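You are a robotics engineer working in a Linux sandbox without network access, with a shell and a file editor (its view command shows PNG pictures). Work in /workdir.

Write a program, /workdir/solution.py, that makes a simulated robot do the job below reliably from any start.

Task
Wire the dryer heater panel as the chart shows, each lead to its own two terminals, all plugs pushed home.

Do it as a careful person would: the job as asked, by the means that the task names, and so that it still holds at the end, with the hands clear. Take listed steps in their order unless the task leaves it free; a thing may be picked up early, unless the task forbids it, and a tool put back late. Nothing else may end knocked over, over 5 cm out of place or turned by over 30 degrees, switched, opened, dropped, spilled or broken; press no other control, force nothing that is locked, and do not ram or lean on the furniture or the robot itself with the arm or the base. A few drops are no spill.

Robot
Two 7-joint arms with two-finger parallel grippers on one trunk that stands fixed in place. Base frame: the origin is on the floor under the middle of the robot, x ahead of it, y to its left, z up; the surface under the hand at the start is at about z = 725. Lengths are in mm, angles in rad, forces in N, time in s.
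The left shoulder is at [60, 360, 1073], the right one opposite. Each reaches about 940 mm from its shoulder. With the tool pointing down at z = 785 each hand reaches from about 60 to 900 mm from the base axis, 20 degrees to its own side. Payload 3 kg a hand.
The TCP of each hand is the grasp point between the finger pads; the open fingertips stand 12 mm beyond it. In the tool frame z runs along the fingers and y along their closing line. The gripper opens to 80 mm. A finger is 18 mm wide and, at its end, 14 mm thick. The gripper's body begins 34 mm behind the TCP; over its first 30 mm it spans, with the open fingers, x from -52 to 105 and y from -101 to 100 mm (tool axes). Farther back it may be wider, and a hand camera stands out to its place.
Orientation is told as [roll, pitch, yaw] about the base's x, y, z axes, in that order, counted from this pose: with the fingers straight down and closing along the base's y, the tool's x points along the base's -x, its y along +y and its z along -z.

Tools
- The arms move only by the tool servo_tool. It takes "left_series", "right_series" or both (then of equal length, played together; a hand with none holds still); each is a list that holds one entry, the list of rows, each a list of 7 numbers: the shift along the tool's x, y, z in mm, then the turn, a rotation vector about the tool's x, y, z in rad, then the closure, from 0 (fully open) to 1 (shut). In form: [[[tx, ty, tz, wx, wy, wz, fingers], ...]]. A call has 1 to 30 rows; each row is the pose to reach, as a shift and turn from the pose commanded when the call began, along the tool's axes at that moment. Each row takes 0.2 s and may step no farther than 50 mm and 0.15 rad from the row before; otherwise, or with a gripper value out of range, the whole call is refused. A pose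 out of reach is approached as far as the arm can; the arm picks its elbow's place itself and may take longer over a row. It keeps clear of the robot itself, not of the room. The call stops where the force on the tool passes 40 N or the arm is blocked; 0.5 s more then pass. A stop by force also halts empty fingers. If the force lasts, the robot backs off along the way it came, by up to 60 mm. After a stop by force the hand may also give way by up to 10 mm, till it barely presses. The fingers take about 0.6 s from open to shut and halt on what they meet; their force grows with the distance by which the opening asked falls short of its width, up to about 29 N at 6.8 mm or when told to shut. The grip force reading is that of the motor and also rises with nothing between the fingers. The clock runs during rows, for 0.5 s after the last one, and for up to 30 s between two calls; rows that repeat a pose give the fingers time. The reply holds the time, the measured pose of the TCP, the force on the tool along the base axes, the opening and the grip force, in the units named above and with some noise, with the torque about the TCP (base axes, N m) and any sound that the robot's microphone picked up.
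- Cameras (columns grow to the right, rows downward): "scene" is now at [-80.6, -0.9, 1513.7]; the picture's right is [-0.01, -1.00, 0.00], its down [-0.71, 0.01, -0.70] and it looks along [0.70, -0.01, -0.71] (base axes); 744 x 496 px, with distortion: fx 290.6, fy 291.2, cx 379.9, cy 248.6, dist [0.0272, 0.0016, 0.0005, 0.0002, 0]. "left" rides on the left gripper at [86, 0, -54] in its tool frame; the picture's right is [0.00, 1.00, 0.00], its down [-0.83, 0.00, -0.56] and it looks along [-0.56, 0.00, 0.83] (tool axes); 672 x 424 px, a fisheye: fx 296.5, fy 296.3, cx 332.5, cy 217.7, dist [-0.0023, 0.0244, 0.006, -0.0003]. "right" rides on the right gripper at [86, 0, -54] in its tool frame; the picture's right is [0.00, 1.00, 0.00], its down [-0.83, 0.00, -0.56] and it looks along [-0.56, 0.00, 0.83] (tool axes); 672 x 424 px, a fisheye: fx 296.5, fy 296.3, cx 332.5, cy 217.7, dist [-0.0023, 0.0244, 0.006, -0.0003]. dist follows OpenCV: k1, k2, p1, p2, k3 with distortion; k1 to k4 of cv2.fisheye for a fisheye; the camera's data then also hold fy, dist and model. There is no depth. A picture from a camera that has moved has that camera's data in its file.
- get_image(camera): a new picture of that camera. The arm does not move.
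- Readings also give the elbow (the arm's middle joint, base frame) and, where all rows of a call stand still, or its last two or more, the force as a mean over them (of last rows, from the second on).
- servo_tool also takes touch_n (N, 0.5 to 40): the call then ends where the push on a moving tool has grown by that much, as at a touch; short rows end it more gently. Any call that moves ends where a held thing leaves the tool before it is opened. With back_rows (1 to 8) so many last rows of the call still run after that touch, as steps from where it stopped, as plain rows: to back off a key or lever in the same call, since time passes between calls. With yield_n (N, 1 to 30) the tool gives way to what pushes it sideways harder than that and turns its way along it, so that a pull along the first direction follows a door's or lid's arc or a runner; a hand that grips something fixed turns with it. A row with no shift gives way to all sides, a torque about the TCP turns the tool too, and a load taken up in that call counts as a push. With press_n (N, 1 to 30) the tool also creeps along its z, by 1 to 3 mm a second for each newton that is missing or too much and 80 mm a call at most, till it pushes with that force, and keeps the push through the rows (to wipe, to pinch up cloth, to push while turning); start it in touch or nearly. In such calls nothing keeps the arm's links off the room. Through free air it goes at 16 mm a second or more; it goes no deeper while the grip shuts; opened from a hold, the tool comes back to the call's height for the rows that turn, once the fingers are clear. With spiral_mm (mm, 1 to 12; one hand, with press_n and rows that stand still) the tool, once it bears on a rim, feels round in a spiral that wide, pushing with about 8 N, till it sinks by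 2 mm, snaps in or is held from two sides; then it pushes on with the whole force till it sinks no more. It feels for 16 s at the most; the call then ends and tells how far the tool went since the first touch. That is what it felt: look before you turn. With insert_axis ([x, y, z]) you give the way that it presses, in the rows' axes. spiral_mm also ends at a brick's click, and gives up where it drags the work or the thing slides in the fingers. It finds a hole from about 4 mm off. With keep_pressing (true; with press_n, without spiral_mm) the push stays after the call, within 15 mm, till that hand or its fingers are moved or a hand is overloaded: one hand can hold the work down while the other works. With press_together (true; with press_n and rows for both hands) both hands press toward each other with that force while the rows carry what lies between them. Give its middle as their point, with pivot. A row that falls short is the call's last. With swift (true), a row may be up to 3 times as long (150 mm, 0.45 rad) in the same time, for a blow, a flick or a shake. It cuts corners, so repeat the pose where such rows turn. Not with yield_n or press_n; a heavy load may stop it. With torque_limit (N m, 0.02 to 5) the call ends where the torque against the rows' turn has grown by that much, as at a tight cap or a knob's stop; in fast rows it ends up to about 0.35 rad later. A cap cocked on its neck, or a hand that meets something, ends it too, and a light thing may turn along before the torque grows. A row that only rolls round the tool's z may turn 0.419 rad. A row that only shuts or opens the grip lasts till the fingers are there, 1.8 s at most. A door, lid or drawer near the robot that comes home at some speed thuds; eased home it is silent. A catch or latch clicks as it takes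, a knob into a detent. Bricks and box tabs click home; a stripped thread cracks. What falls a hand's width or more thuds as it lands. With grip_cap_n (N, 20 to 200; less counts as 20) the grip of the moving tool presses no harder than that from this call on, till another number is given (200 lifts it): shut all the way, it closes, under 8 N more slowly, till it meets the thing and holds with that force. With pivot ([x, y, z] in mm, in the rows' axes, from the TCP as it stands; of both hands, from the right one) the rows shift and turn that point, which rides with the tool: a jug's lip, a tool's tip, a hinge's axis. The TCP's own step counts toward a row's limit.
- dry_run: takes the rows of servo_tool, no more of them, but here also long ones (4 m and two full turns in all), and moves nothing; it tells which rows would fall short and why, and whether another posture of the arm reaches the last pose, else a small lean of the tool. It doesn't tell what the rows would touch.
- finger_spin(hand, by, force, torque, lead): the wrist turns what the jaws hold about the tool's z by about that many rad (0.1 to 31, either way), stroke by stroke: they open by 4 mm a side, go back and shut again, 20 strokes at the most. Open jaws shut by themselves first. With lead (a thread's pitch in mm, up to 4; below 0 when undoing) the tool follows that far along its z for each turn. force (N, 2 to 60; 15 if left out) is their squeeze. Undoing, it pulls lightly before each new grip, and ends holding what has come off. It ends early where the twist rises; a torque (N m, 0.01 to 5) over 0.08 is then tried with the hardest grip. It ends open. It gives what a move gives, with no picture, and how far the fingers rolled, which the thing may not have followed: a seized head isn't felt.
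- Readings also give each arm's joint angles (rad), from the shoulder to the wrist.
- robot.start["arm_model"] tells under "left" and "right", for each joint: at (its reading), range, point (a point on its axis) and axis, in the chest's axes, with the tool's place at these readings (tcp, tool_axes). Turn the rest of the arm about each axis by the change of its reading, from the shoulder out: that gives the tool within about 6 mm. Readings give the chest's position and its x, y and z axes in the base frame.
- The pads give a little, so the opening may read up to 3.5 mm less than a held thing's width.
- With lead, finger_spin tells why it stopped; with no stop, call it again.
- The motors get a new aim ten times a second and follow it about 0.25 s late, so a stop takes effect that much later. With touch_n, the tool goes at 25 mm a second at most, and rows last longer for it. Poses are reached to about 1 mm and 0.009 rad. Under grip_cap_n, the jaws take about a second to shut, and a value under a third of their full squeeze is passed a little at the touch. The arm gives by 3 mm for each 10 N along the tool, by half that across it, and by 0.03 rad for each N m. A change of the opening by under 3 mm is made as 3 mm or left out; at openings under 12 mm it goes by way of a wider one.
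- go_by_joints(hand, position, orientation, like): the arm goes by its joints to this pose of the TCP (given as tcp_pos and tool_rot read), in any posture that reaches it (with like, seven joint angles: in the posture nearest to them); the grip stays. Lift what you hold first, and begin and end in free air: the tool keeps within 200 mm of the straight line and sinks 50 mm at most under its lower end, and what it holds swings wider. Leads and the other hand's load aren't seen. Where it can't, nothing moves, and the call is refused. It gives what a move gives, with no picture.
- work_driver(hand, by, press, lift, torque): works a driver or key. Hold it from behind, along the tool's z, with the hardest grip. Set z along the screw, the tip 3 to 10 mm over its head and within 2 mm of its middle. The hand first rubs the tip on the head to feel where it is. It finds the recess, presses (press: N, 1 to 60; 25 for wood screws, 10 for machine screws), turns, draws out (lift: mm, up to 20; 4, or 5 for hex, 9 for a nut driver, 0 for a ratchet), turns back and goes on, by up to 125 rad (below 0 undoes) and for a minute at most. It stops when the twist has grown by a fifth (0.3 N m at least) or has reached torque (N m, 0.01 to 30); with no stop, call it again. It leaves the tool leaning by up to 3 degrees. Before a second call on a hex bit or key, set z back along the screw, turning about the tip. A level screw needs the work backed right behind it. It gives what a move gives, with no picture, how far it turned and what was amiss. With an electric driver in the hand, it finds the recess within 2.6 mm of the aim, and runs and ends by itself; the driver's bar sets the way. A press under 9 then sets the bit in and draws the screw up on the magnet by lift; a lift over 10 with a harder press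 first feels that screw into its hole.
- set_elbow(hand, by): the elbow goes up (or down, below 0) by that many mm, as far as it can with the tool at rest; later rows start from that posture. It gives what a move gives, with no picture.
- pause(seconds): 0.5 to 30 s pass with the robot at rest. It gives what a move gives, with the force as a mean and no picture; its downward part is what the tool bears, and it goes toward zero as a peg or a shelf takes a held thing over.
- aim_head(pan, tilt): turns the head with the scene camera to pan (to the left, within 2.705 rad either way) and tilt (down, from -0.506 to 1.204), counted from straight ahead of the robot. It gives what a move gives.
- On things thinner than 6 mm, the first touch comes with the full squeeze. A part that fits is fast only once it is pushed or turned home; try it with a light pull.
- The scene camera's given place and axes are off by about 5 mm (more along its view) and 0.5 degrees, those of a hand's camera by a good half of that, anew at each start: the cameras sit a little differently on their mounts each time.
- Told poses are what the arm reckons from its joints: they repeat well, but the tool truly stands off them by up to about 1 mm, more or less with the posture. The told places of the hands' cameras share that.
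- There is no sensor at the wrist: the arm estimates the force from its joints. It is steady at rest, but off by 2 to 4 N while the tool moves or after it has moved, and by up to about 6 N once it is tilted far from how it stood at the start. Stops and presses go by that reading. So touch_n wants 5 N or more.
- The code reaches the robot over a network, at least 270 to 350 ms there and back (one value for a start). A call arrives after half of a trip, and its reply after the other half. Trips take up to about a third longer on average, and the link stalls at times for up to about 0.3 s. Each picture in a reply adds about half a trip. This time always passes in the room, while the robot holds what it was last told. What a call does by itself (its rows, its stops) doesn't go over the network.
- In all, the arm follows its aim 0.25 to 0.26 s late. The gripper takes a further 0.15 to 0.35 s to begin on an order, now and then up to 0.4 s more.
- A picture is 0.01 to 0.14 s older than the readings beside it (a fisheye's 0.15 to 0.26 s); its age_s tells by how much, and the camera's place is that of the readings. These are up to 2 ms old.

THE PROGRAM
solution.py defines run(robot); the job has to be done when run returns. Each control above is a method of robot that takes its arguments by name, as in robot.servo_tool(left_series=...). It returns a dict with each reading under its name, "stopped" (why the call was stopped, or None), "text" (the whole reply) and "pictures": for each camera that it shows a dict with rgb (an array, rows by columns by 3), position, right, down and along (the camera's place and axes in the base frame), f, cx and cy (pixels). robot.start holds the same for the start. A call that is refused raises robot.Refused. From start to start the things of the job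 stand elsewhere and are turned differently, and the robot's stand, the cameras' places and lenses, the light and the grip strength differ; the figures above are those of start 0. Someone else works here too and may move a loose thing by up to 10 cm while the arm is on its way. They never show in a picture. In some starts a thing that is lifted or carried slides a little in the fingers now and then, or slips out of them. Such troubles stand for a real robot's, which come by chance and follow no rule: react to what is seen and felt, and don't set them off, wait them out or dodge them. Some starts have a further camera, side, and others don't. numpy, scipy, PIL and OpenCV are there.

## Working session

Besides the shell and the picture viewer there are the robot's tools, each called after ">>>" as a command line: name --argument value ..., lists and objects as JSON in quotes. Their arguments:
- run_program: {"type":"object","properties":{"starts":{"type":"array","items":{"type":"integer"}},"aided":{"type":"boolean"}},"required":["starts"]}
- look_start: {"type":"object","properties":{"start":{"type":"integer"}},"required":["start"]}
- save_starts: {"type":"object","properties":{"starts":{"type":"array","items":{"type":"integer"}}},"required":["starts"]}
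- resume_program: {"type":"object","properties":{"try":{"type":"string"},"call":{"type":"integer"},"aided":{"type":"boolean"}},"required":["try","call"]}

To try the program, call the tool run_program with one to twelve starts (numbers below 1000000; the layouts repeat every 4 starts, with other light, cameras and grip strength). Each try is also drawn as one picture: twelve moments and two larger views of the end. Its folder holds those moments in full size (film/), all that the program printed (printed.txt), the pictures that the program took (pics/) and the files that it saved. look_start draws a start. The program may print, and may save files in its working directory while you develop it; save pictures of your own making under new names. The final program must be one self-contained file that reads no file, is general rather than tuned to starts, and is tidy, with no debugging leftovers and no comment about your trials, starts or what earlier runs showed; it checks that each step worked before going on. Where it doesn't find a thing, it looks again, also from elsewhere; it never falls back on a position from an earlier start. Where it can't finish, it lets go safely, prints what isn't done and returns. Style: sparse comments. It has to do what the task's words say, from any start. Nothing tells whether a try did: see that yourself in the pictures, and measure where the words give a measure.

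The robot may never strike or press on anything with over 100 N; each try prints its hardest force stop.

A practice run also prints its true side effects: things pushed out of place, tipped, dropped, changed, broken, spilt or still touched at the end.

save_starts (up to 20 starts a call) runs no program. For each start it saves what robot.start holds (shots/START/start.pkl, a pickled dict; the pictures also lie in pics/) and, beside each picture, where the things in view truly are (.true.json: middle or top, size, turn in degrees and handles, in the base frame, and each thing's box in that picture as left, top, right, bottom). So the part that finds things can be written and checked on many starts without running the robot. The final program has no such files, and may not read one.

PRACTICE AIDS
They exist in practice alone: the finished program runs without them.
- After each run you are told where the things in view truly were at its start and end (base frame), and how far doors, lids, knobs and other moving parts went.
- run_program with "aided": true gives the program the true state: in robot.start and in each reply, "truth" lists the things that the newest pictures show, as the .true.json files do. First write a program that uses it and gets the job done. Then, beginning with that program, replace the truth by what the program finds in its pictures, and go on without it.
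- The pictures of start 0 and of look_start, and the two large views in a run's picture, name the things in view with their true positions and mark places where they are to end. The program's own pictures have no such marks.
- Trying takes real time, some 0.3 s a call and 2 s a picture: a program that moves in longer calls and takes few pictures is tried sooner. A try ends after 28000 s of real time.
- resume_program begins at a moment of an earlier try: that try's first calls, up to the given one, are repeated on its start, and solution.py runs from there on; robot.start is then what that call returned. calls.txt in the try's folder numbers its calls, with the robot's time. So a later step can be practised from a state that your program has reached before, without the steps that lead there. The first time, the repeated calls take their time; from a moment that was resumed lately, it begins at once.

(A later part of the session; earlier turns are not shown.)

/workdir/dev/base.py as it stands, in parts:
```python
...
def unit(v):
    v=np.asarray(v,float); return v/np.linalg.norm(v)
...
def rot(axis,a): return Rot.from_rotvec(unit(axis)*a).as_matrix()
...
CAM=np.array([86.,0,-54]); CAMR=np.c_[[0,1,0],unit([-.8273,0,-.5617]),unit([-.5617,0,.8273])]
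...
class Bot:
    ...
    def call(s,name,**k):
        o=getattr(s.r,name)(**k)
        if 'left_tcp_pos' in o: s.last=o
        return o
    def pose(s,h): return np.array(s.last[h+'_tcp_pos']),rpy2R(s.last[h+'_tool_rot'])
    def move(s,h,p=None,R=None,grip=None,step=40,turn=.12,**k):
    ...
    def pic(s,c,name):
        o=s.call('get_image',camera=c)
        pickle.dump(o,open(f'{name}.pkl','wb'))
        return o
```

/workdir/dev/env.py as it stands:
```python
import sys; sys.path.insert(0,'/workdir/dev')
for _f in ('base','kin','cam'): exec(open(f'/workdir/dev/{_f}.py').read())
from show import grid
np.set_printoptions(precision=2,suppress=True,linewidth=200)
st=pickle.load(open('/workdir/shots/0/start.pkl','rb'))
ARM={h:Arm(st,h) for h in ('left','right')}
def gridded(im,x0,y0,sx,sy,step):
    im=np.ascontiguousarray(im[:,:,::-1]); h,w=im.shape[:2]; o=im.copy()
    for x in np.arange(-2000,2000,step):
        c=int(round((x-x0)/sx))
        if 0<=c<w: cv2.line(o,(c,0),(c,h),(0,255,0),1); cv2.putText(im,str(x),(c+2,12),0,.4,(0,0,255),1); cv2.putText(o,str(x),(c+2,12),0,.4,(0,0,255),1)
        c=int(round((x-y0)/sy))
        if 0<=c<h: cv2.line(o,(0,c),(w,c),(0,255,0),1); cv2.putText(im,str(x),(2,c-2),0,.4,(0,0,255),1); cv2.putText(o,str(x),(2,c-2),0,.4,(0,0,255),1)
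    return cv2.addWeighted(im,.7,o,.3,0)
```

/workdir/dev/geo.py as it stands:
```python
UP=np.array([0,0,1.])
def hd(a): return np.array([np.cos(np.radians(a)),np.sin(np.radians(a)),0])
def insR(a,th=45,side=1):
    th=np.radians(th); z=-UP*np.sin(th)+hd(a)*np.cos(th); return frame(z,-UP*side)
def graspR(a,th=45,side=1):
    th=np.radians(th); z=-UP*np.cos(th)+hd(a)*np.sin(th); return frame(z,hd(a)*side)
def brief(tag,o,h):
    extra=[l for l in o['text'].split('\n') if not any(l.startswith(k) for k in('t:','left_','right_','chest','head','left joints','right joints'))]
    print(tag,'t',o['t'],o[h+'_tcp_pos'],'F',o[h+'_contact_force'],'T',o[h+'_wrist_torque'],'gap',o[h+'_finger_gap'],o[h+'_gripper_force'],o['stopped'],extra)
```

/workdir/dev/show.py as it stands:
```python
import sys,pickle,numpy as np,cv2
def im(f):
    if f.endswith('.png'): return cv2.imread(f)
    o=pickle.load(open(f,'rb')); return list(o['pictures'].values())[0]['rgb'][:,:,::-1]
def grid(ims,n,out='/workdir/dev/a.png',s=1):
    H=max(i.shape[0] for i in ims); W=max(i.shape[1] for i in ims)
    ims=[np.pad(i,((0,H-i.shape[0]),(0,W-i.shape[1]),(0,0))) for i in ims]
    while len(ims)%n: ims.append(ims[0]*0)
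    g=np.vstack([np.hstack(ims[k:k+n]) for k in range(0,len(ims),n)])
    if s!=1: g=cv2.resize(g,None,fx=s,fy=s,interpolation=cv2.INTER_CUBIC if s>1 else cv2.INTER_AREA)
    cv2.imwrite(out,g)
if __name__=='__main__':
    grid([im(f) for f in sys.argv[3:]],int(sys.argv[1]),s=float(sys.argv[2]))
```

```bash
cd /workdir; cat > dev/kin.py <<'E'
def skew(a): return np.array([[0,-a[2],a[1]],[a[2],0,-a[0]],[-a[1],a[0],0]])
def rotvec(R):
    v=np.array([R[2,1]-R[1,2],R[0,2]-R[2,0],R[1,0]-R[0,1]])/2; s=np.linalg.norm(v); c=(np.trace(R)-1)/2
    if s<1e-3 and c<0: return Rot.from_matrix(R).as_rotvec()
    return v*(np.arctan2(s,c)/s if s>1e-9 else 1)
class Arm:
    REST=np.array([.1,.5,.2,1.9,0,1.,-.6]); EASE=np.array([.7,.2,.7,.1,.25,.5,.03])
    def __init__(s,start,hand):
        m=start['arm_model'][hand]; C=np.array(start['chest axes']).T; c=np.array(start['chest position'])
        s.at=np.array(m['at']); s.lo,s.hi=np.array(m['range']).T
        s.pt=np.array(m['point'])@C.T+c; s.ax=np.array([unit(a) for a in m['axis']])@C.T
        s.tcp=C@np.array(m['tcp'])+c; s.R=Rot.from_matrix(C@np.array(m['tool_axes']).T).as_matrix()
        s.K=np.array([skew(a) for a in s.ax]); s.K2=s.K@s.K
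    def fk(s,q):
        R=np.eye(3); t=np.zeros(3); P=np.zeros((7,3)); A=np.zeros((7,3)); d=(q-s.at)[:,None,None]
        T=np.eye(3)+np.sin(d)*s.K+(1-np.cos(d))*s.K2
        for i in range(7):
            P[i]=R@s.pt[i]+t; A[i]=R@s.ax[i]
            R=R@T[i]; t=P[i]-R@s.pt[i]
        return R@s.tcp+t,R@s.R,P,A
    def ik(s,p,R,q=None):
        q=s.REST.copy() if q is None else np.array(q,float)
        lo=s.lo+.35; hi=s.hi-.35; lo[3]=.6
        for it in range(60):
            t,Q,P,A=s.fk(q)
            e=np.r_[(p-t)/300,rotvec(R@Q.T)]; J=np.r_[np.cross(A,t-P).T/300,A.T]
            over=q-np.clip(q,lo,hi); w=min(1e5,30*2.**it)
            H=w*J.T@J+np.diag(s.EASE+20*(over!=0)+.5+w*np.linalg.norm(e)*.05)
            d=np.linalg.solve(H,w*J.T@e-s.EASE*(q-s.REST)-20*over)
            m=np.abs(d).max(); q=np.clip(q+d*min(1,.4/m),s.lo+.03,s.hi-.03)
            if it>12 and m<2e-3: break
        return q if np.linalg.norm(e)<2e-3 else None
E
python3 - <<'E'
exec(open('/workdir/dev/env.py').read()); exec(open('/workdir/dev/geo.py').read())
t=time.time()
for p in ([570,60,790],[570,60,960],[688,158,790],[788,8,790],[688,-142,790],[700,0,900]):
    print(p)
    for a in range(-105,46,15):
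        q=ARM['left'].ik(np.array(p,float),insR(a,43)); print('  ',a,q, None if q is None else ARM['left'].fk(q)[2][3].round())
print(time.time()-t)
E
```

```text
[570, 60, 790]
   -105 [ 0.05  0.68  0.34  2.    1.02  0.74 -2.38] [ 317.  319. 1271.]
   -90 [ 0.11  0.63  0.32  2.07  1.36  0.59 -2.45] [ 305.  307. 1282.]
   -75 [-0.58  1.08  0.88  2.26 -0.41 -0.15 -1.01] [ 348.  473. 1177.]
   -60 [-0.39  0.97  0.77  2.32 -0.22 -0.45 -0.86] [ 354.  418. 1204.]
   -45 None None
   -30 None None
   -15 None None
   0 [ 1.38  0.92 -0.65  2.29  0.46 -0.45  0.61] [ 163.   83. 1212.]
   15 [ 1.66  1.09 -0.88  2.24  0.55 -0.12  0.91] [  97.   51. 1172.]
   30 [ 1.65  1.03 -0.97  2.19 -0.21  0.17  1.74] [ 105.   61. 1197.]
   45 [ 1.65  1.06 -0.96  2.07 -0.02  0.46  1.77] [ 103.   57. 1187.]
[570, 60, 960]
   -105 [ 0.08  0.3   0.28  2.08  0.96  0.96 -2.14] [ 227.  324. 1351.]
   -90 [ 0.12  0.23  0.28  2.19  1.16  0.76 -2.08] [ 206.  319. 1363.]
   -75 [ 0.18  0.19  0.3   2.25  1.39  0.54 -2.05] [ 190.  312. 1369.]
   -60 [ 0.25  0.18  0.31  2.26  1.68  0.32 -2.08] [ 183.  303. 1370.]
   -45 [-0.21  0.32  0.61  2.47 -0.46 -0.38  0.01] [ 231.  348. 1351.]
   -30 [ 0.35  0.25  0.22  2.5   0.17 -0.43 -0.16] [ 201.  289. 1359.]
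   -15 [ 0.95  0.3  -0.2   2.4   0.83 -0.42 -0.39] [ 173.  232. 1352.]
   0 [ 1.81  0.63 -1.09  2.39  0.8  -0.14  0.15] [  79.  132. 1306.]
   15 None None
   30 None None
   45 None None
[688, 158, 790]
   -105 [-0.09  0.87  0.28  1.62  0.75  0.97 -2.25] [ 354.  364. 1216.]
   -90 [-0.07  0.8   0.27  1.76  0.99  0.77 -2.25] [ 343.  358. 1237.]
   -75 [-0.02  0.75  0.25  1.85  1.29  0.59 -2.29] [ 334.  343. 1251.]
   -60 [-0.65  1.11  0.89  2.05 -0.14 -0.09 -1.17] [ 342.  496. 1166.]
   -45 [-0.44  0.99  0.66  2.08 -0.32 -0.36 -0.64] [ 353.  442. 1192.]
   -30 None None
   -15 None None
   0 [ 0.82  0.9  -0.43  2.09  0.28 -0.5   0.36] [ 286.  169. 1212.]
   15 [ 1.1   1.03 -0.62  1.99  0.84 -0.28  0.26] [ 240.  109. 1180.]
   30 [ 1.23  1.05 -0.92  2.   -0.44  0.04  1.73] [ 221.   99. 1186.]
   45 [ 1.24  1.05 -0.88  1.91 -0.27  0.34  1.76] [ 219.   97. 1184.]
[788, 8, 790]
   -105 [ 0.15  1.5   0.49  0.51  0.35  1.22 -1.77] [ 371.  275. 1022.]
   -90 [ 0.1   1.22  0.41  1.06  0.61  0.79 -1.78] [ 378.  296. 1110.]
   -75 [ 0.1   1.14  0.42  1.25  0.76  0.49 -1.72] [ 373.  293. 1138.]
   -60 [ 0.11  1.12  0.48  1.34  0.84  0.2  -1.64] [ 370.  287. 1146.]
   -45 [ 0.03  1.18  0.53  1.46 -0.05 -0.12 -0.66] [ 378.  308. 1129.]
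   -30 [ 0.34  1.1   0.17  1.47  0.1  -0.24 -0.29] [ 356.  241. 1143.]
   -15 [ 0.71  1.13 -0.27  1.45  0.35 -0.2   0.05] [ 317.  168. 1136.]
   0 [ 0.49  1.06 -0.1   1.29 -1.42  0.26  1.79] [ 343.  219. 1156.]
   15 [ 0.67  1.08 -0.27  1.29 -1.05  0.41  1.78] [ 322.  181. 1151.]
   30 [ 0.76  1.15 -0.34  1.18 -0.78  0.65  1.78] [ 312.  160. 1131.]
   45 [ 0.79  1.29 -0.4   0.91 -0.55  0.94  1.8 ] [ 312.  152. 1088.]
[688, -142, 790]
   -105 [ 0.28  1.24  0.47  1.07  0.51  0.8  -1.77] [ 360.  236. 1108.]
   -90 [ 0.26  1.15  0.51  1.27  0.64  0.49 -1.7 ] [ 357.  239. 1136.]
   -75 [ 0.24  1.15  0.59  1.39  0.63  0.18 -1.55] [ 357.  241. 1141.]
   -60 [ 0.21  1.18  0.58  1.48 -0.08 -0.11 -0.69] [ 362.  249. 1129.]
   -45 [ 0.5   1.1   0.24  1.49  0.08 -0.24 -0.35] [ 329.  189. 1146.]
   -30 [ 0.87  1.11 -0.17  1.46  0.41 -0.23 -0.1 ] [ 276.  125. 1142.]
   -15 [ 1.07  1.15 -0.6   1.43 -0.63 -0.05  1.38] [ 252.  104. 1140.]
   0 [ 0.9   1.07 -0.29  1.32 -1.09  0.37  1.79] [ 275.  129. 1157.]
   15 [ 0.98  1.12 -0.34  1.23 -0.82  0.6   1.79] [ 260.  110. 1140.]
   30 [ 1.03  1.24 -0.4   1.01 -0.57  0.87  1.81] [ 255.   99. 1104.]
   45 None None
[700, 0, 900]
   -105 [ 0.07  0.81  0.38  1.47  0.69  0.95 -1.93] [ 340.  309. 1234.]
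   -90 [ 0.09  0.73  0.38  1.64  0.87  0.7  -1.88] [ 323.  305. 1259.]
   -75 [ 0.14  0.67  0.38  1.74  1.07  0.45 -1.85] [ 311.  294. 1272.]
   -60 [ 0.2   0.66  0.39  1.76  1.31  0.21 -1.85] [ 303.  279. 1276.]
   -45 [ 0.02  0.74  0.49  1.94 -0.2  -0.23 -0.3 ] [ 327.  316. 1256.]
   -30 [ 0.43  0.67  0.13  1.95  0.22 -0.3  -0.26] [ 293.  240. 1269.]
   -15 [ 0.92  0.73 -0.32  1.89  0.65 -0.24 -0.19] [ 244.  161. 1256.]
   0 [ 0.9   0.68 -0.49  1.77 -1.24  0.14  1.81] [ 249.  183. 1272.]
   15 [ 0.92  0.68 -0.42  1.75 -1.06  0.41  1.83] [ 244.  176. 1271.]
   30 [ 1.04  0.75 -0.52  1.66 -0.76  0.62  1.82] [ 231.  149. 1254.]
   45 [ 1.13  0.87 -0.62  1.51 -0.48  0.86  1.82] [ 225.  122. 1225.]
0.23804903030395508
```

```bash
cd /workdir; cat > dev/e8.py <<'E'
def plugs(b,h,name,col='blue'):
    o=b.pic(h,name); T=[t for t in o['truth'] if t['name']==col+' plug']
    t=min(T,key=lambda t:t['centre'][2]); p,R=b.pose(h)
    print(name,t['centre'],'tilt',t['tilt'],'tool',np.round(R.T@(t['centre']-p),1)); return np.array(t['centre'])
def run(robot):
    b=Bot(robot); h='left'; r='right'
    b.call('pause',seconds=3)
    for n,(phi,roll,lat) in enumerate([(27,0,0),(27,20,0),(27,0,22),(27,10,11),(27,-20,0),(20,20,0)]):
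        R=insR(70,90-phi); f=hd(70); R=rot(f,np.radians(roll))@R
        p=np.array([np.sin(np.radians(phi)),0,np.cos(np.radians(phi))]); ct=np.array([0,0,3.5])+3*p+2*np.array([-p[2],0,p[0]])
        print('--',phi,roll,lat,ct.round(1))
        b.move(r,np.array([639,67,800])-f*70,R,grip=.2); b.call('pause',seconds=3)
        c=plugs(b,r,f'{n}a')
        g=c-R@ct+np.cross(f,UP)*lat
        b.move(r,g-f*60,R); b.move(r,g,R,step=8); b.move(r,g,R); plugs(b,r,f'{n}b')
        brief('shut',b.move(r,grip=1),r); plugs(b,r,f'{n}c'); b.pic(h,f'{n}d')
        b.move(r,grip=.2); b.move(r,g-f*70,R,step=10)
E
cat dev/base.py dev/kin.py dev/geo.py dev/start0.py dev/e8.py > solution.py
```

```text
(no output)
```

>>> resume_program --try "runs/006_start0" --call 26 --aided true

```text
start 0: the program ran to its end; ended at 150 s after 73 calls; force stops 0; side effects: heater blue lead a is still touched; picture: runs/011_start0/film.png
truly, at the start (base frame, mm): red lead middle [766.0, -244.0, 728.0]; red plug middle [640.0, -283.0, 730.0], turned -173.0 degrees; red plug middle [882.0, -177.0, 730.0], turned -150.0 degrees; orange lead middle [742.0, 393.0, 728.0]; orange plug middle [609.0, 413.0, 730.0], turned 178.0 degrees; orange plug middle [875.0, 374.0, 730.0], turned 164.0 degrees; yellow lead middle [787.0, 302.0, 728.0]; yellow plug middle [652.0, 296.0, 730.0], turned -171.0 degrees; yellow plug middle [921.0, 309.0, 730.0], turned 176.0 degrees; blue lead middle [694.0, 272.0, 728.0]; blue plug middle [559.0, 267.0, 730.0], turned -170.0 degrees; blue plug middle [828.0, 278.0, 730.0], turned 177.0 degrees; purple lead middle [790.0, -241.0, 729.0]; purple plug middle [658.0, -212.0, 730.0], turned 160.0 degrees; purple plug middle [923.0, -261.0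, 730.0], turned -174.0 degrees; white lead middle [792.0, -363.0, 728.0]
truly, at the end (base frame, mm): red lead middle [766.0, -244.0, 728.0]; red plug middle [640.0, -283.0, 730.0], turned -173.0 degrees; orange lead middle [742.0, 393.0, 728.0]; orange plug middle [609.0, 413.0, 730.0], turned 178.0 degrees; orange plug middle [875.0, 374.0, 730.0], turned 164.0 degrees; yellow lead middle [787.0, 302.0, 728.0]; yellow plug middle [652.0, 296.0, 730.0], turned -171.0 degrees; yellow plug middle [921.0, 309.0, 730.0], turned 176.0 degrees; blue lead middle [631.0, 83.0, 922.0]; blue plug middle [619.0, 105.0, 977.0], turned -68.0 degrees; blue plug middle [636.0, 77.0, 789.0], turned -64.0 degrees; purple lead middle [790.0, -241.0, 729.0]; purple plug middle [658.0, -212.0, 730.0], turned 160.0 degrees; white lead middle [792.0, -363.0, 728.0]; white plug middle [658.0, -372.0, 730.0], turned -171.0 degrees
-- 27 0 0 [-0.4  0.   7.1]
0a [639.0, 67.0, 794.0] tilt 1 tool [-59.7  -0.8  36. ]
0b [649.0, 95.0, 793.0] tilt 4 tool [-26.6   0.8  21.3]
shut t 51.8 [638.2, 63.3, 801.0] F [0.1, 1.4, -2.6] T [0.05, -0.09, -0.03] gap 0.0 20.2 None []
0c [649.0, 94.0, 793.0] tilt 4 tool [-25.4   0.3  21.9]
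-- 27 20 0 [-0.4  0.   7.1]
1a [639.0, 74.0, 792.0] tilt 2 tool [-64.5   0.5  42.5]
1b [638.0, 73.0, 792.0] tilt 2 tool [0.7 1.1 6.5]
shut t 70.2 [640.2, 69.7, 797.5] F [-1.4, -0.1, -0.5] T [0.16, -0.16, -0.14] gap 10.9 29.2 None []
1c [640.0, 73.0, 793.0] tilt 21 tool [-0.6 -0.3  5.5]
-- 27 0 22 [-0.4  0.   7.1]
2a [637.0, 73.0, 791.0] tilt 2 tool [-62.5   4.1  42.2]
2b [637.0, 73.0, 791.0] tilt 2 tool [ 0.2 22.2  7.3]
shut t 88.5 [656.9, 62.5, 797.8] F [-1.4, 1.3, -1.8] T [-0.07, -0.19, -0.13] gap 10.9 29.4 None []
2c [658.0, 65.0, 794.0] tilt 2 tool [-0.7 -0.2  4.6]
-- 27 10 11 [-0.4  0.   7.1]
3a [639.0, 72.0, 791.0] tilt 1 tool [-63.1   0.2  41.5]
3b [639.0, 72.0, 791.0] tilt 1 tool [ 0.7 10.9  8.6]
shut t 106.6 [649.5, 64.8, 797.1] F [1.0, 1.1, -2.7] T [0.15, 0.03, 0.08] gap 10.9 28.9 None []
3c [650.0, 69.0, 791.0] tilt 11 tool [-0.9 -0.1  7.4]
-- 27 -20 0 [-0.4  0.   7.1]
4a [638.0, 73.0, 790.0] tilt 1 tool [-63.8   6.   41.9]
4b [637.0, 74.0, 790.0] tilt 1 tool [-0.4  1.6  7.6]
shut t 125.5 [634.9, 70.7, 796.7] F [1.2, 0.5, -3.0] T [0.01, -0.02, -0.1] gap 10.5 28.5 None []
4c [639.0, 74.0, 790.0] tilt 20 tool [-0.7 -0.3  8.5]
-- 20 20 0 [-0.9  0.   7. ]
5a [637.0, 74.0, 790.0] tilt 2 tool [-68.3   0.5  36.1]
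5b [637.0, 77.0, 790.0] tilt 2 tool [-3.   0.8  8.4]
shut t 144.4 [638.1, 70.7, 796.3] F [0.0, 0.3, -0.3] T [0.04, -0.15, -0.12] gap 10.9 29.0 None []
5c [637.0, 76.0, 789.0] tilt 21 tool [-1.6  0.1  8.9]
```

```bash
cd /workdir; python3 - <<'E'
exec(open('/workdir/dev/env.py').read()); exec(open('/workdir/dev/geo.py').read())
for p in ([560,60,790],[560,0,975],[688,196,779],[688,46,779],[788,8,779],[788,196,779],[688,-142,779],[700,0,900]):
    print(p)
    for a in range(-105,16,15):
        q=ARM['left'].ik(np.array(p,float),insR(a,65)); print('  ',a,q, None if q is None else ARM['left'].fk(q)[2][3].round())
C=np.array([738,27,761.])
def view(t,yaw,pitch,dist):
    R=insR(yaw,pitch) if pitch<90 else graspR(yaw+180,pitch-90)
    pos=t-R@CAMR[:,2]*dist; return pos-R@CAM,R
for t,y,pi,d in [(C,-20,90,260),(C+[0,40,0],-75,65,220),(C+[0,40,0],25,95,220),(C+[-20,60,0],-40,110,190),(np.array([1059,63,861.]),-25,55,420)]:
    p,R=view(t,y,pi,d); print(p,ARM['left'].ik(p,R))
E
```

```text
[560, 60, 790]
   -105 [ 0.12  0.61  0.37  2.1   0.54  0.45 -1.9 ] [ 298.  301. 1289.]
   -90 [ 0.12  0.6   0.4   2.16  0.64  0.29 -1.74] [ 295.  300. 1292.]
   -75 [ 0.02  0.62  0.52  2.22  0.52  0.09 -1.41] [ 301.  313. 1288.]
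   -60 [ 0.01  0.64  0.47  2.29 -0.02 -0.07 -0.68] [ 306.  319. 1284.]
   -45 [ 0.25  0.59  0.26  2.31  0.01 -0.16 -0.35] [ 290.  278. 1290.]
   -30 [ 0.55  0.58  0.04  2.31  0.24 -0.19 -0.19] [ 265.  231. 1292.]
   -15 [ 0.86  0.6  -0.24  2.3   0.29 -0.15  0.13] [ 234.  186. 1288.]
   0 [ 0.43  0.56  0.04  2.13 -1.35  0.21  1.76] [ 276.  258. 1296.]
   15 [ 0.73  0.56 -0.22  2.16 -1.    0.24  1.78] [ 248.  215. 1297.]
[560, 0, 975]
   -105 [ 0.2   0.28  0.36  2.02  0.46  0.78 -1.61] [ 214.  299. 1355.]
   -90 [ 0.22  0.25  0.37  2.1   0.49  0.62 -1.38] [ 202.  298. 1361.]
   -75 [ 0.23  0.22  0.38  2.17  0.46  0.47 -1.1 ] [ 193.  297. 1365.]
   -60 [ 0.24  0.21  0.38  2.22  0.32  0.34 -0.72] [ 188.  296. 1367.]
   -45 [ 0.26  0.2   0.36  2.26  0.03  0.27 -0.21] [ 187.  296. 1367.]
   -30 [ 0.27  0.2   0.33  2.25 -0.34  0.28  0.36] [ 187.  296. 1367.]
   -15 [ 0.28  0.21  0.33  2.21 -0.59  0.38  0.84] [ 188.  295. 1366.]
   0 [ 0.3   0.22  0.34  2.16 -0.7   0.52  1.2 ] [ 190.  290. 1365.]
   15 [ 0.33  0.24  0.36  2.1  -0.73  0.67  1.47] [ 194.  284. 1361.]
[688, 196, 779]
   -105 [-0.02  0.78  0.22  1.74  0.42  0.73 -2.02] [ 340.  348. 1241.]
   -90 [-0.02  0.75  0.23  1.83  0.52  0.57 -1.86] [ 334.  346. 1250.]
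   -75 [-0.01  0.73  0.25  1.9   0.6   0.41 -1.69] [ 330.  343. 1256.]
   -60 [-0.02  0.72  0.29  1.96  0.63  0.24 -1.46] [ 328.  341. 1258.]
   -45 [-0.07  0.73  0.35  2.02  0.39  0.06 -1.01] [ 330.  350. 1256.]
   -30 [ 0.03  0.72  0.23  2.06  0.1  -0.04 -0.45] [ 329.  334. 1257.]
   -15 [ 0.25  0.71  0.01  2.07  0.02 -0.07 -0.03] [ 320.  292. 1259.]
   0 [ 0.46  0.72 -0.22  2.06 -0.18 -0.04  0.51] [ 309.  257. 1258.]
   15 [ 0.14  0.71  0.06  1.93 -1.13  0.25  1.52] [ 325.  318. 1260.]
[688, 46, 779]
   -105 [ 0.12  0.9   0.32  1.57  0.29  0.68 -1.73] [ 351.  297. 1208.]
   -90 [ 0.12  0.87  0.33  1.67  0.33  0.51 -1.53] [ 346.  297. 1218.]
   -75 [ 0.12  0.85  0.35  1.75  0.31  0.34 -1.26] [ 343.  296. 1224.]
   -60 [ 0.14  0.84  0.34  1.81  0.17  0.19 -0.89] [ 341.  294. 1226.]
   -45 [ 0.21  0.83  0.25  1.84 -0.04  0.09 -0.4 ] [ 336.  280. 1228.]
   -30 [ 0.33  0.81  0.1   1.85 -0.29  0.05  0.15] [ 328.  259. 1231.]
   -15 [ 0.33  0.82  0.08  1.79 -0.79  0.14  0.87] [ 329.  262. 1230.]
   0 [ 0.3   0.82  0.14  1.74 -1.    0.31  1.3 ] [ 331.  265. 1230.]
   15 [ 0.32  0.82  0.16  1.71 -1.    0.46  1.55] [ 328.  257. 1229.]
[788, 8, 779]
   -105 [ 0.26  1.39  0.29  0.63  0.16  1.12 -1.6 ] [ 369.  254. 1053.]
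   -90 [ 0.21  1.23  0.31  0.96  0.16  0.84 -1.37] [ 372.  267. 1105.]
   -75 [ 0.21  1.16  0.31  1.13  0.14  0.64 -1.11] [ 369.  269. 1127.]
   -60 [ 0.22  1.12  0.29  1.23  0.06  0.48 -0.79] [ 366.  266. 1139.]
   -45 [ 0.25  1.1   0.25  1.28 -0.08  0.37 -0.39] [ 363.  260. 1145.]
   -30 [ 0.3   1.09  0.19  1.3  -0.28  0.34  0.07] [ 359.  252. 1148.]
   -15 [ 0.33  1.09  0.14  1.28 -0.48  0.38  0.53] [ 356.  244. 1148.]
   0 [ 0.37  1.1   0.13  1.23 -0.62  0.49  0.91] [ 354.  236. 1145.]
   15 [ 0.4   1.12  0.12  1.15 -0.68  0.63  1.2 ] [ 351.  226. 1137.]
[788, 196, 779]
   -105 [-0.02  1.08  0.23  1.18  0.27  0.98 -1.89] [ 377.  346. 1151.]
   -90 [-0.02  1.01  0.23  1.33  0.33  0.8  -1.7 ] [ 371.  347. 1172.]
   -75 [-0.01  0.97  0.23  1.44  0.38  0.61 -1.5 ] [ 366.  345. 1187.]
   -60 [-0.    0.94  0.24  1.53  0.37  0.44 -1.25] [ 362.  341. 1196.]
   -45 [ 0.02  0.92  0.23  1.6   0.28  0.29 -0.91] [ 360.  336. 1201.]
   -30 [ 0.06  0.91  0.18  1.64  0.09  0.19 -0.47] [ 358.  327. 1203.]
   -15 [ 0.14  0.9   0.07  1.66 -0.15  0.15  0.05] [ 355.  312. 1204.]
   0 [ 0.19  0.9   0.01  1.63 -0.45  0.2   0.62] [ 354.  303. 1204.]
   15 [ 0.19  0.91  0.02  1.58 -0.68  0.33  1.07] [ 354.  302. 1203.]
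[688, -142, 779]
   -105 [ 0.4   1.23  0.38  0.99  0.09  0.84 -1.38] [ 347.  207. 1107.]
   -90 [ 0.38  1.16  0.38  1.15  0.06  0.64 -1.11] [ 346.  212. 1128.]
   -75 [ 0.39  1.13  0.36  1.25 -0.03  0.48 -0.78] [ 344.  212. 1140.]
   -60 [ 0.42  1.1   0.32  1.31 -0.18  0.38 -0.38] [ 340.  208. 1146.]
   -45 [ 0.46  1.09  0.26  1.32 -0.38  0.34  0.08] [ 335.  201. 1149.]
   -30 [ 0.49  1.08  0.22  1.3  -0.59  0.38  0.54] [ 331.  194. 1150.]
   -15 [ 0.52  1.09  0.21  1.26 -0.73  0.49  0.92] [ 326.  186. 1148.]
   0 [ 0.56  1.11  0.2   1.19 -0.78  0.63  1.22] [ 321.  176. 1142.]
   15 [ 0.61  1.15  0.19  1.09 -0.77  0.79  1.45] [ 315.  164. 1129.]
[700, 0, 900]
   -105 [ 0.17  0.77  0.34  1.48  0.26  0.88 -1.58] [ 326.  286. 1247.]
   -90 [ 0.17  0.71  0.34  1.59  0.28  0.7  -1.35] [ 317.  287. 1261.]
   -75 [ 0.18  0.68  0.34  1.68  0.24  0.54 -1.08] [ 310.  285. 1270.]
   -60 [ 0.2   0.66  0.33  1.75  0.13  0.41 -0.73] [ 304.  283. 1276.]
   -45 [ 0.24  0.64  0.29  1.78 -0.08  0.32 -0.28] [ 301.  278. 1278.]
   -30 [ 0.28  0.64  0.24  1.79 -0.35  0.31  0.22] [ 298.  272. 1280.]
   -15 [ 0.3   0.64  0.22  1.76 -0.59  0.38  0.69] [ 296.  267. 1279.]
   0 [ 0.33  0.65  0.22  1.71 -0.72  0.51  1.06] [ 296.  261. 1277.]
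   15 [ 0.36  0.67  0.22  1.64 -0.76  0.66  1.35] [ 296.  252. 1272.]
[681.57  47.54 922.11] [ 0.25  0.62  0.26  1.59 -0.18  0.96  0.22]
[715.18 152.15 861.14] [ 0.04  0.63  0.25  1.82  0.47  0.55 -1.46]
[714.18  55.89 891.8 ] [ 0.25  0.78  0.23  1.38 -0.11  1.05  0.91]
[730.12  76.83 865.06] [ 0.35  1.15  0.17  0.74 -0.24  1.6  -0.21]
[ 795.14  186.04 1015.41] [ 0.06  0.48  0.19  1.78  0.16  0.29 -0.37]
```

```bash
cd /workdir; ls; ls dev runs; for f in base kin cam geo env show; do echo "=== $f"; cat dev/$f.py; done
```

```text
dev
pics
runs
shots
solution.py
start0
dev:
a.png
b.png
base.py
cam.py
e1.py
e2.py
e3.py
e4.py
e5.py
e6.py
e7.py
e8.py
env.py
geo.py
kin.py
mont.py
show.py
start0.py
t1.py
t2.py

runs:
002_start1
003_start0
004_start0
005_start0
006_start0
007_start0
008_start0
009_start0
010_start0
011_start0
=== base
import numpy as np, cv2, pickle, time
from scipy.spatial.transform import Rotation as Rot
R0=np.diag([-1.,1,-1])
def unit(v):
    v=np.asarray(v,float); return v/np.linalg.norm(v)
def rpy2R(r): return Rot.from_euler('xyz',r).as_matrix()@R0
def R2rpy(R): return Rot.from_matrix(R@R0.T).as_euler('xyz')
def rot(axis,a): return Rot.from_rotvec(unit(axis)*a).as_matrix()
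def frame(z,x):
    z=unit(z); x=unit(np.asarray(x,float)-z*np.dot(x,z)); return np.c_[x,np.cross(z,x),z]
CAM=np.array([86.,0,-54]); CAMR=np.c_[[0,1,0],unit([-.8273,0,-.5617]),unit([-.5617,0,.8273])]
def look_pose(pos,target,up):
    along=unit(np.asarray(target,float)-pos)
    down=-np.asarray(up,float); down=unit(down-along*np.dot(down,along))
    Rc=np.c_[np.cross(down,along),down,along]
    R=Rc@CAMR.T
    return np.asarray(pos,float)-R@CAM,R
class Bot:
    def __init__(s,robot):
        s.r=robot; s.last=robot.start; s.grip={h:1-min(80,robot.start[h+'_finger_gap'])/80 for h in('left','right')}; s.n=0
        for h in s.grip:
            if s.grip[h]>.8: s.grip[h]=1
    def call(s,name,**k):
        o=getattr(s.r,name)(**k)
        if 'left_tcp_pos' in o: s.last=o
        return o
    def pose(s,h): return np.array(s.last[h+'_tcp_pos']),rpy2R(s.last[h+'_tool_rot'])
    def move(s,h,p=None,R=None,grip=None,step=40,turn=.12,**k):
        for it in range(6):
            p0,Rr=s.pose(h)
            if p is None:p=p0
            if R is None:R=Rr
            if grip is not None: s.grip[h]=grip
            d=Rr.T@(np.asarray(p,float)-p0); w=Rot.from_matrix(Rr.T@R).as_rotvec()
            n=int(max(1,np.ceil(np.linalg.norm(d)/step),np.ceil(np.linalg.norm(w)/turn)))
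            rows=[[*map(float,d*i/n),*map(float,w*i/n),float(s.grip[h])] for i in range(1,min(n,30)+1)]
            o=s.call('servo_tool',**{h+'_series':[rows]},**k)
            if o['stopped']: print('STOP',o['stopped']); break
            if n<=30: break
        return o
    def joints(s,h,p,R,like=None):
        k={} if like is None else {'like':[float(a) for a in like]}
        return s.call('go_by_joints',hand=h,position=[float(a) for a in p],orientation=[float(a) for a in R2rpy(R)],**k)
    def pic(s,c,name):
        o=s.call('get_image',camera=c)
        pickle.dump(o,open(f'{name}.pkl','wb'))
        return o
=== kin
def skew(a): return np.array([[0,-a[2],a[1]],[a[2],0,-a[0]],[-a[1],a[0],0]])
def rotvec(R):
    v=np.array([R[2,1]-R[1,2],R[0,2]-R[2,0],R[1,0]-R[0,1]])/2; s=np.linalg.norm(v); c=(np.trace(R)-1)/2
    if s<1e-3 and c<0: return Rot.from_matrix(R).as_rotvec()
    return v*(np.arctan2(s,c)/s if s>1e-9 else 1)
class Arm:
    REST=np.array([.1,.5,.2,1.9,0,1.,-.6]); EASE=np.array([.7,.2,.7,.1,.25,.5,.03])
    def __init__(s,start,hand):
        m=start['arm_model'][hand]; C=np.array(start['chest axes']).T; c=np.array(start['chest position'])
        s.at=np.array(m['at']); s.lo,s.hi=np.array(m['range']).T
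        s.pt=np.array(m['point'])@C.T+c; s.ax=np.array([unit(a) for a in m['axis']])@C.T
        s.tcp=C@np.array(m['tcp'])+c; s.R=Rot.from_matrix(C@np.array(m['tool_axes']).T).as_matrix()
        s.K=np.array([skew(a) for a in s.ax]); s.K2=s.K@s.K
    def fk(s,q):
        R=np.eye(3); t=np.zeros(3); P=np.zeros((7,3)); A=np.zeros((7,3)); d=(q-s.at)[:,None,None]
        T=np.eye(3)+np.sin(d)*s.K+(1-np.cos(d))*s.K2
        for i in range(7):
            P[i]=R@s.pt[i]+t; A[i]=R@s.ax[i]
            R=R@T[i]; t=P[i]-R@s.pt[i]
        return R@s.tcp+t,R@s.R,P,A
    def ik(s,p,R,q=None):
        q=s.REST.copy() if q is None else np.array(q,float)
        lo=s.lo+.35; hi=s.hi-.35; lo[3]=.6
        for it in range(60):
            t,Q,P,A=s.fk(q)
            e=np.r_[(p-t)/300,rotvec(R@Q.T)]; J=np.r_[np.cross(A,t-P).T/300,A.T]
            over=q-np.clip(q,lo,hi); w=min(1e5,30*2.**it)
            H=w*J.T@J+np.diag(s.EASE+20*(over!=0)+.5+w*np.linalg.norm(e)*.05)
            d=np.linalg.solve(H,w*J.T@e-s.EASE*(q-s.REST)-20*over)
            m=np.abs(d).max(); q=np.clip(q+d*min(1,.4/m),s.lo+.03,s.hi-.03)
            if it>12 and m<2e-3: break
        return q if np.linalg.norm(e)<2e-3 else None
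=== cam
class Cam:
    def __init__(s,d):
        s.rgb=d['rgb']; s.p=np.array(d['position'],float); s.R=Rot.from_matrix(np.c_[d['right'],d['down'],d['along']]).as_matrix()
        s.f=np.array([d['f'],d.get('fy',d['f'])]); s.c=np.array([d['cx'],d['cy']]); s.k=np.array(d.get('dist',np.zeros(5))); s.fish=d.get('model')=='fisheye'
    def proj(s,P):
        v=(np.asarray(P,float)-s.p)@s.R
        r=np.hypot(v[...,0],v[...,1])+1e-9; k=s.k
        if s.fish:
            t=np.arctan2(r,v[...,2]); t2=t*t; d=t*(1+t2*(k[0]+t2*(k[1]+t2*(k[2]+t2*k[3]))))
        else:
            t=r/v[...,2]; d=t*(1+k[0]*t*t+k[1]*t**4)
        return v[...,:2]*(d/r)[...,None]*s.f+s.c
    def ray(s,uv):
        m=(np.asarray(uv,float)-s.c)/s.f; d=np.linalg.norm(m,axis=-1)+1e-9; t=d.copy(); k=s.k
        for _ in range(12):
            t2=t*t; t=d/(1+t2*(k[0]+t2*(k[1]+t2*(k[2]+t2*k[3]))))
        return np.concatenate([m*(np.sin(t)/d)[...,None],np.cos(t)[...,None]],-1)@s.R.T
    def onz(s,uv,z):
        r=s.ray(uv); return s.p+r*((z-s.p[2])/r[...,2])[...,None]
    def plane(s,o,u,v,w,h):
        g=np.asarray(o,float)+np.arange(w)[None,:,None]*np.asarray(u,float)+np.arange(h)[:,None,None]*np.asarray(v,float)
        m=s.proj(g).astype(np.float32)
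        return cv2.remap(s.rgb,m[...,0],m[...,1],cv2.INTER_CUBIC)
def loadcam(f): return Cam(list(pickle.load(open(f,'rb'))['pictures'].values())[0])
=== geo
UP=np.array([0,0,1.])
def hd(a): return np.array([np.cos(np.radians(a)),np.sin(np.radians(a)),0])
def insR(a,th=45,side=1):
    th=np.radians(th); z=-UP*np.sin(th)+hd(a)*np.cos(th); return frame(z,-UP*side)
def graspR(a,th=45,side=1):
    th=np.radians(th); z=-UP*np.cos(th)+hd(a)*np.sin(th); return frame(z,hd(a)*side)
def brief(tag,o,h):
    extra=[l for l in o['text'].split('\n') if not any(l.startswith(k) for k in('t:','left_','right_','chest','head','left joints','right joints'))]
    print(tag,'t',o['t'],o[h+'_tcp_pos'],'F',o[h+'_contact_force'],'T',o[h+'_wrist_torque'],'gap',o[h+'_finger_gap'],o[h+'_gripper_force'],o['stopped'],extra)
=== env
import sys; sys.path.insert(0,'/workdir/dev')
for _f in ('base','kin','cam'): exec(open(f'/workdir/dev/{_f}.py').read())
from show import grid
np.set_printoptions(precision=2,suppress=True,linewidth=200)
st=pickle.load(open('/workdir/shots/0/start.pkl','rb'))
ARM={h:Arm(st,h) for h in ('left','right')}
def gridded(im,x0,y0,sx,sy,step):
    im=np.ascontiguousarray(im[:,:,::-1]); h,w=im.shape[:2]; o=im.copy()
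    for x in np.arange(-2000,2000,step):
        c=int(round((x-x0)/sx))
        if 0<=c<w: cv2.line(o,(c,0),(c,h),(0,255,0),1); cv2.putText(im,str(x),(c+2,12),0,.4,(0,0,255),1); cv2.putText(o,str(x),(c+2,12),0,.4,(0,0,255),1)
        c=int(round((x-y0)/sy))
        if 0<=c<h: cv2.line(o,(0,c),(w,c),(0,255,0),1); cv2.putText(im,str(x),(2,c-2),0,.4,(0,0,255),1); cv2.putText(o,str(x),(2,c-2),0,.4,(0,0,255),1)
    return cv2.addWeighted(im,.7,o,.3,0)
=== show
import sys,pickle,numpy as np,cv2
def im(f):
    if f.endswith('.png'): return cv2.imread(f)
    o=pickle.load(open(f,'rb')); return list(o['pictures'].values())[0]['rgb'][:,:,::-1]
def grid(ims,n,out='/workdir/dev/a.png',s=1):
    H=max(i.shape[0] for i in ims); W=max(i.shape[1] for i in ims)
    ims=[np.pad(i,((0,H-i.shape[0]),(0,W-i.shape[1]),(0,0))) for i in ims]
    while len(ims)%n: ims.append(ims[0]*0)
    g=np.vstack([np.hstack(ims[k:k+n]) for k in range(0,len(ims),n)])
    if s!=1: g=cv2.resize(g,None,fx=s,fy=s,interpolation=cv2.INTER_CUBIC if s>1 else cv2.INTER_AREA)
    cv2.imwrite(out,g)
if __name__=='__main__':
    grid([im(f) for f in sys.argv[3:]],int(sys.argv[1]),s=float(sys.argv[2]))
```

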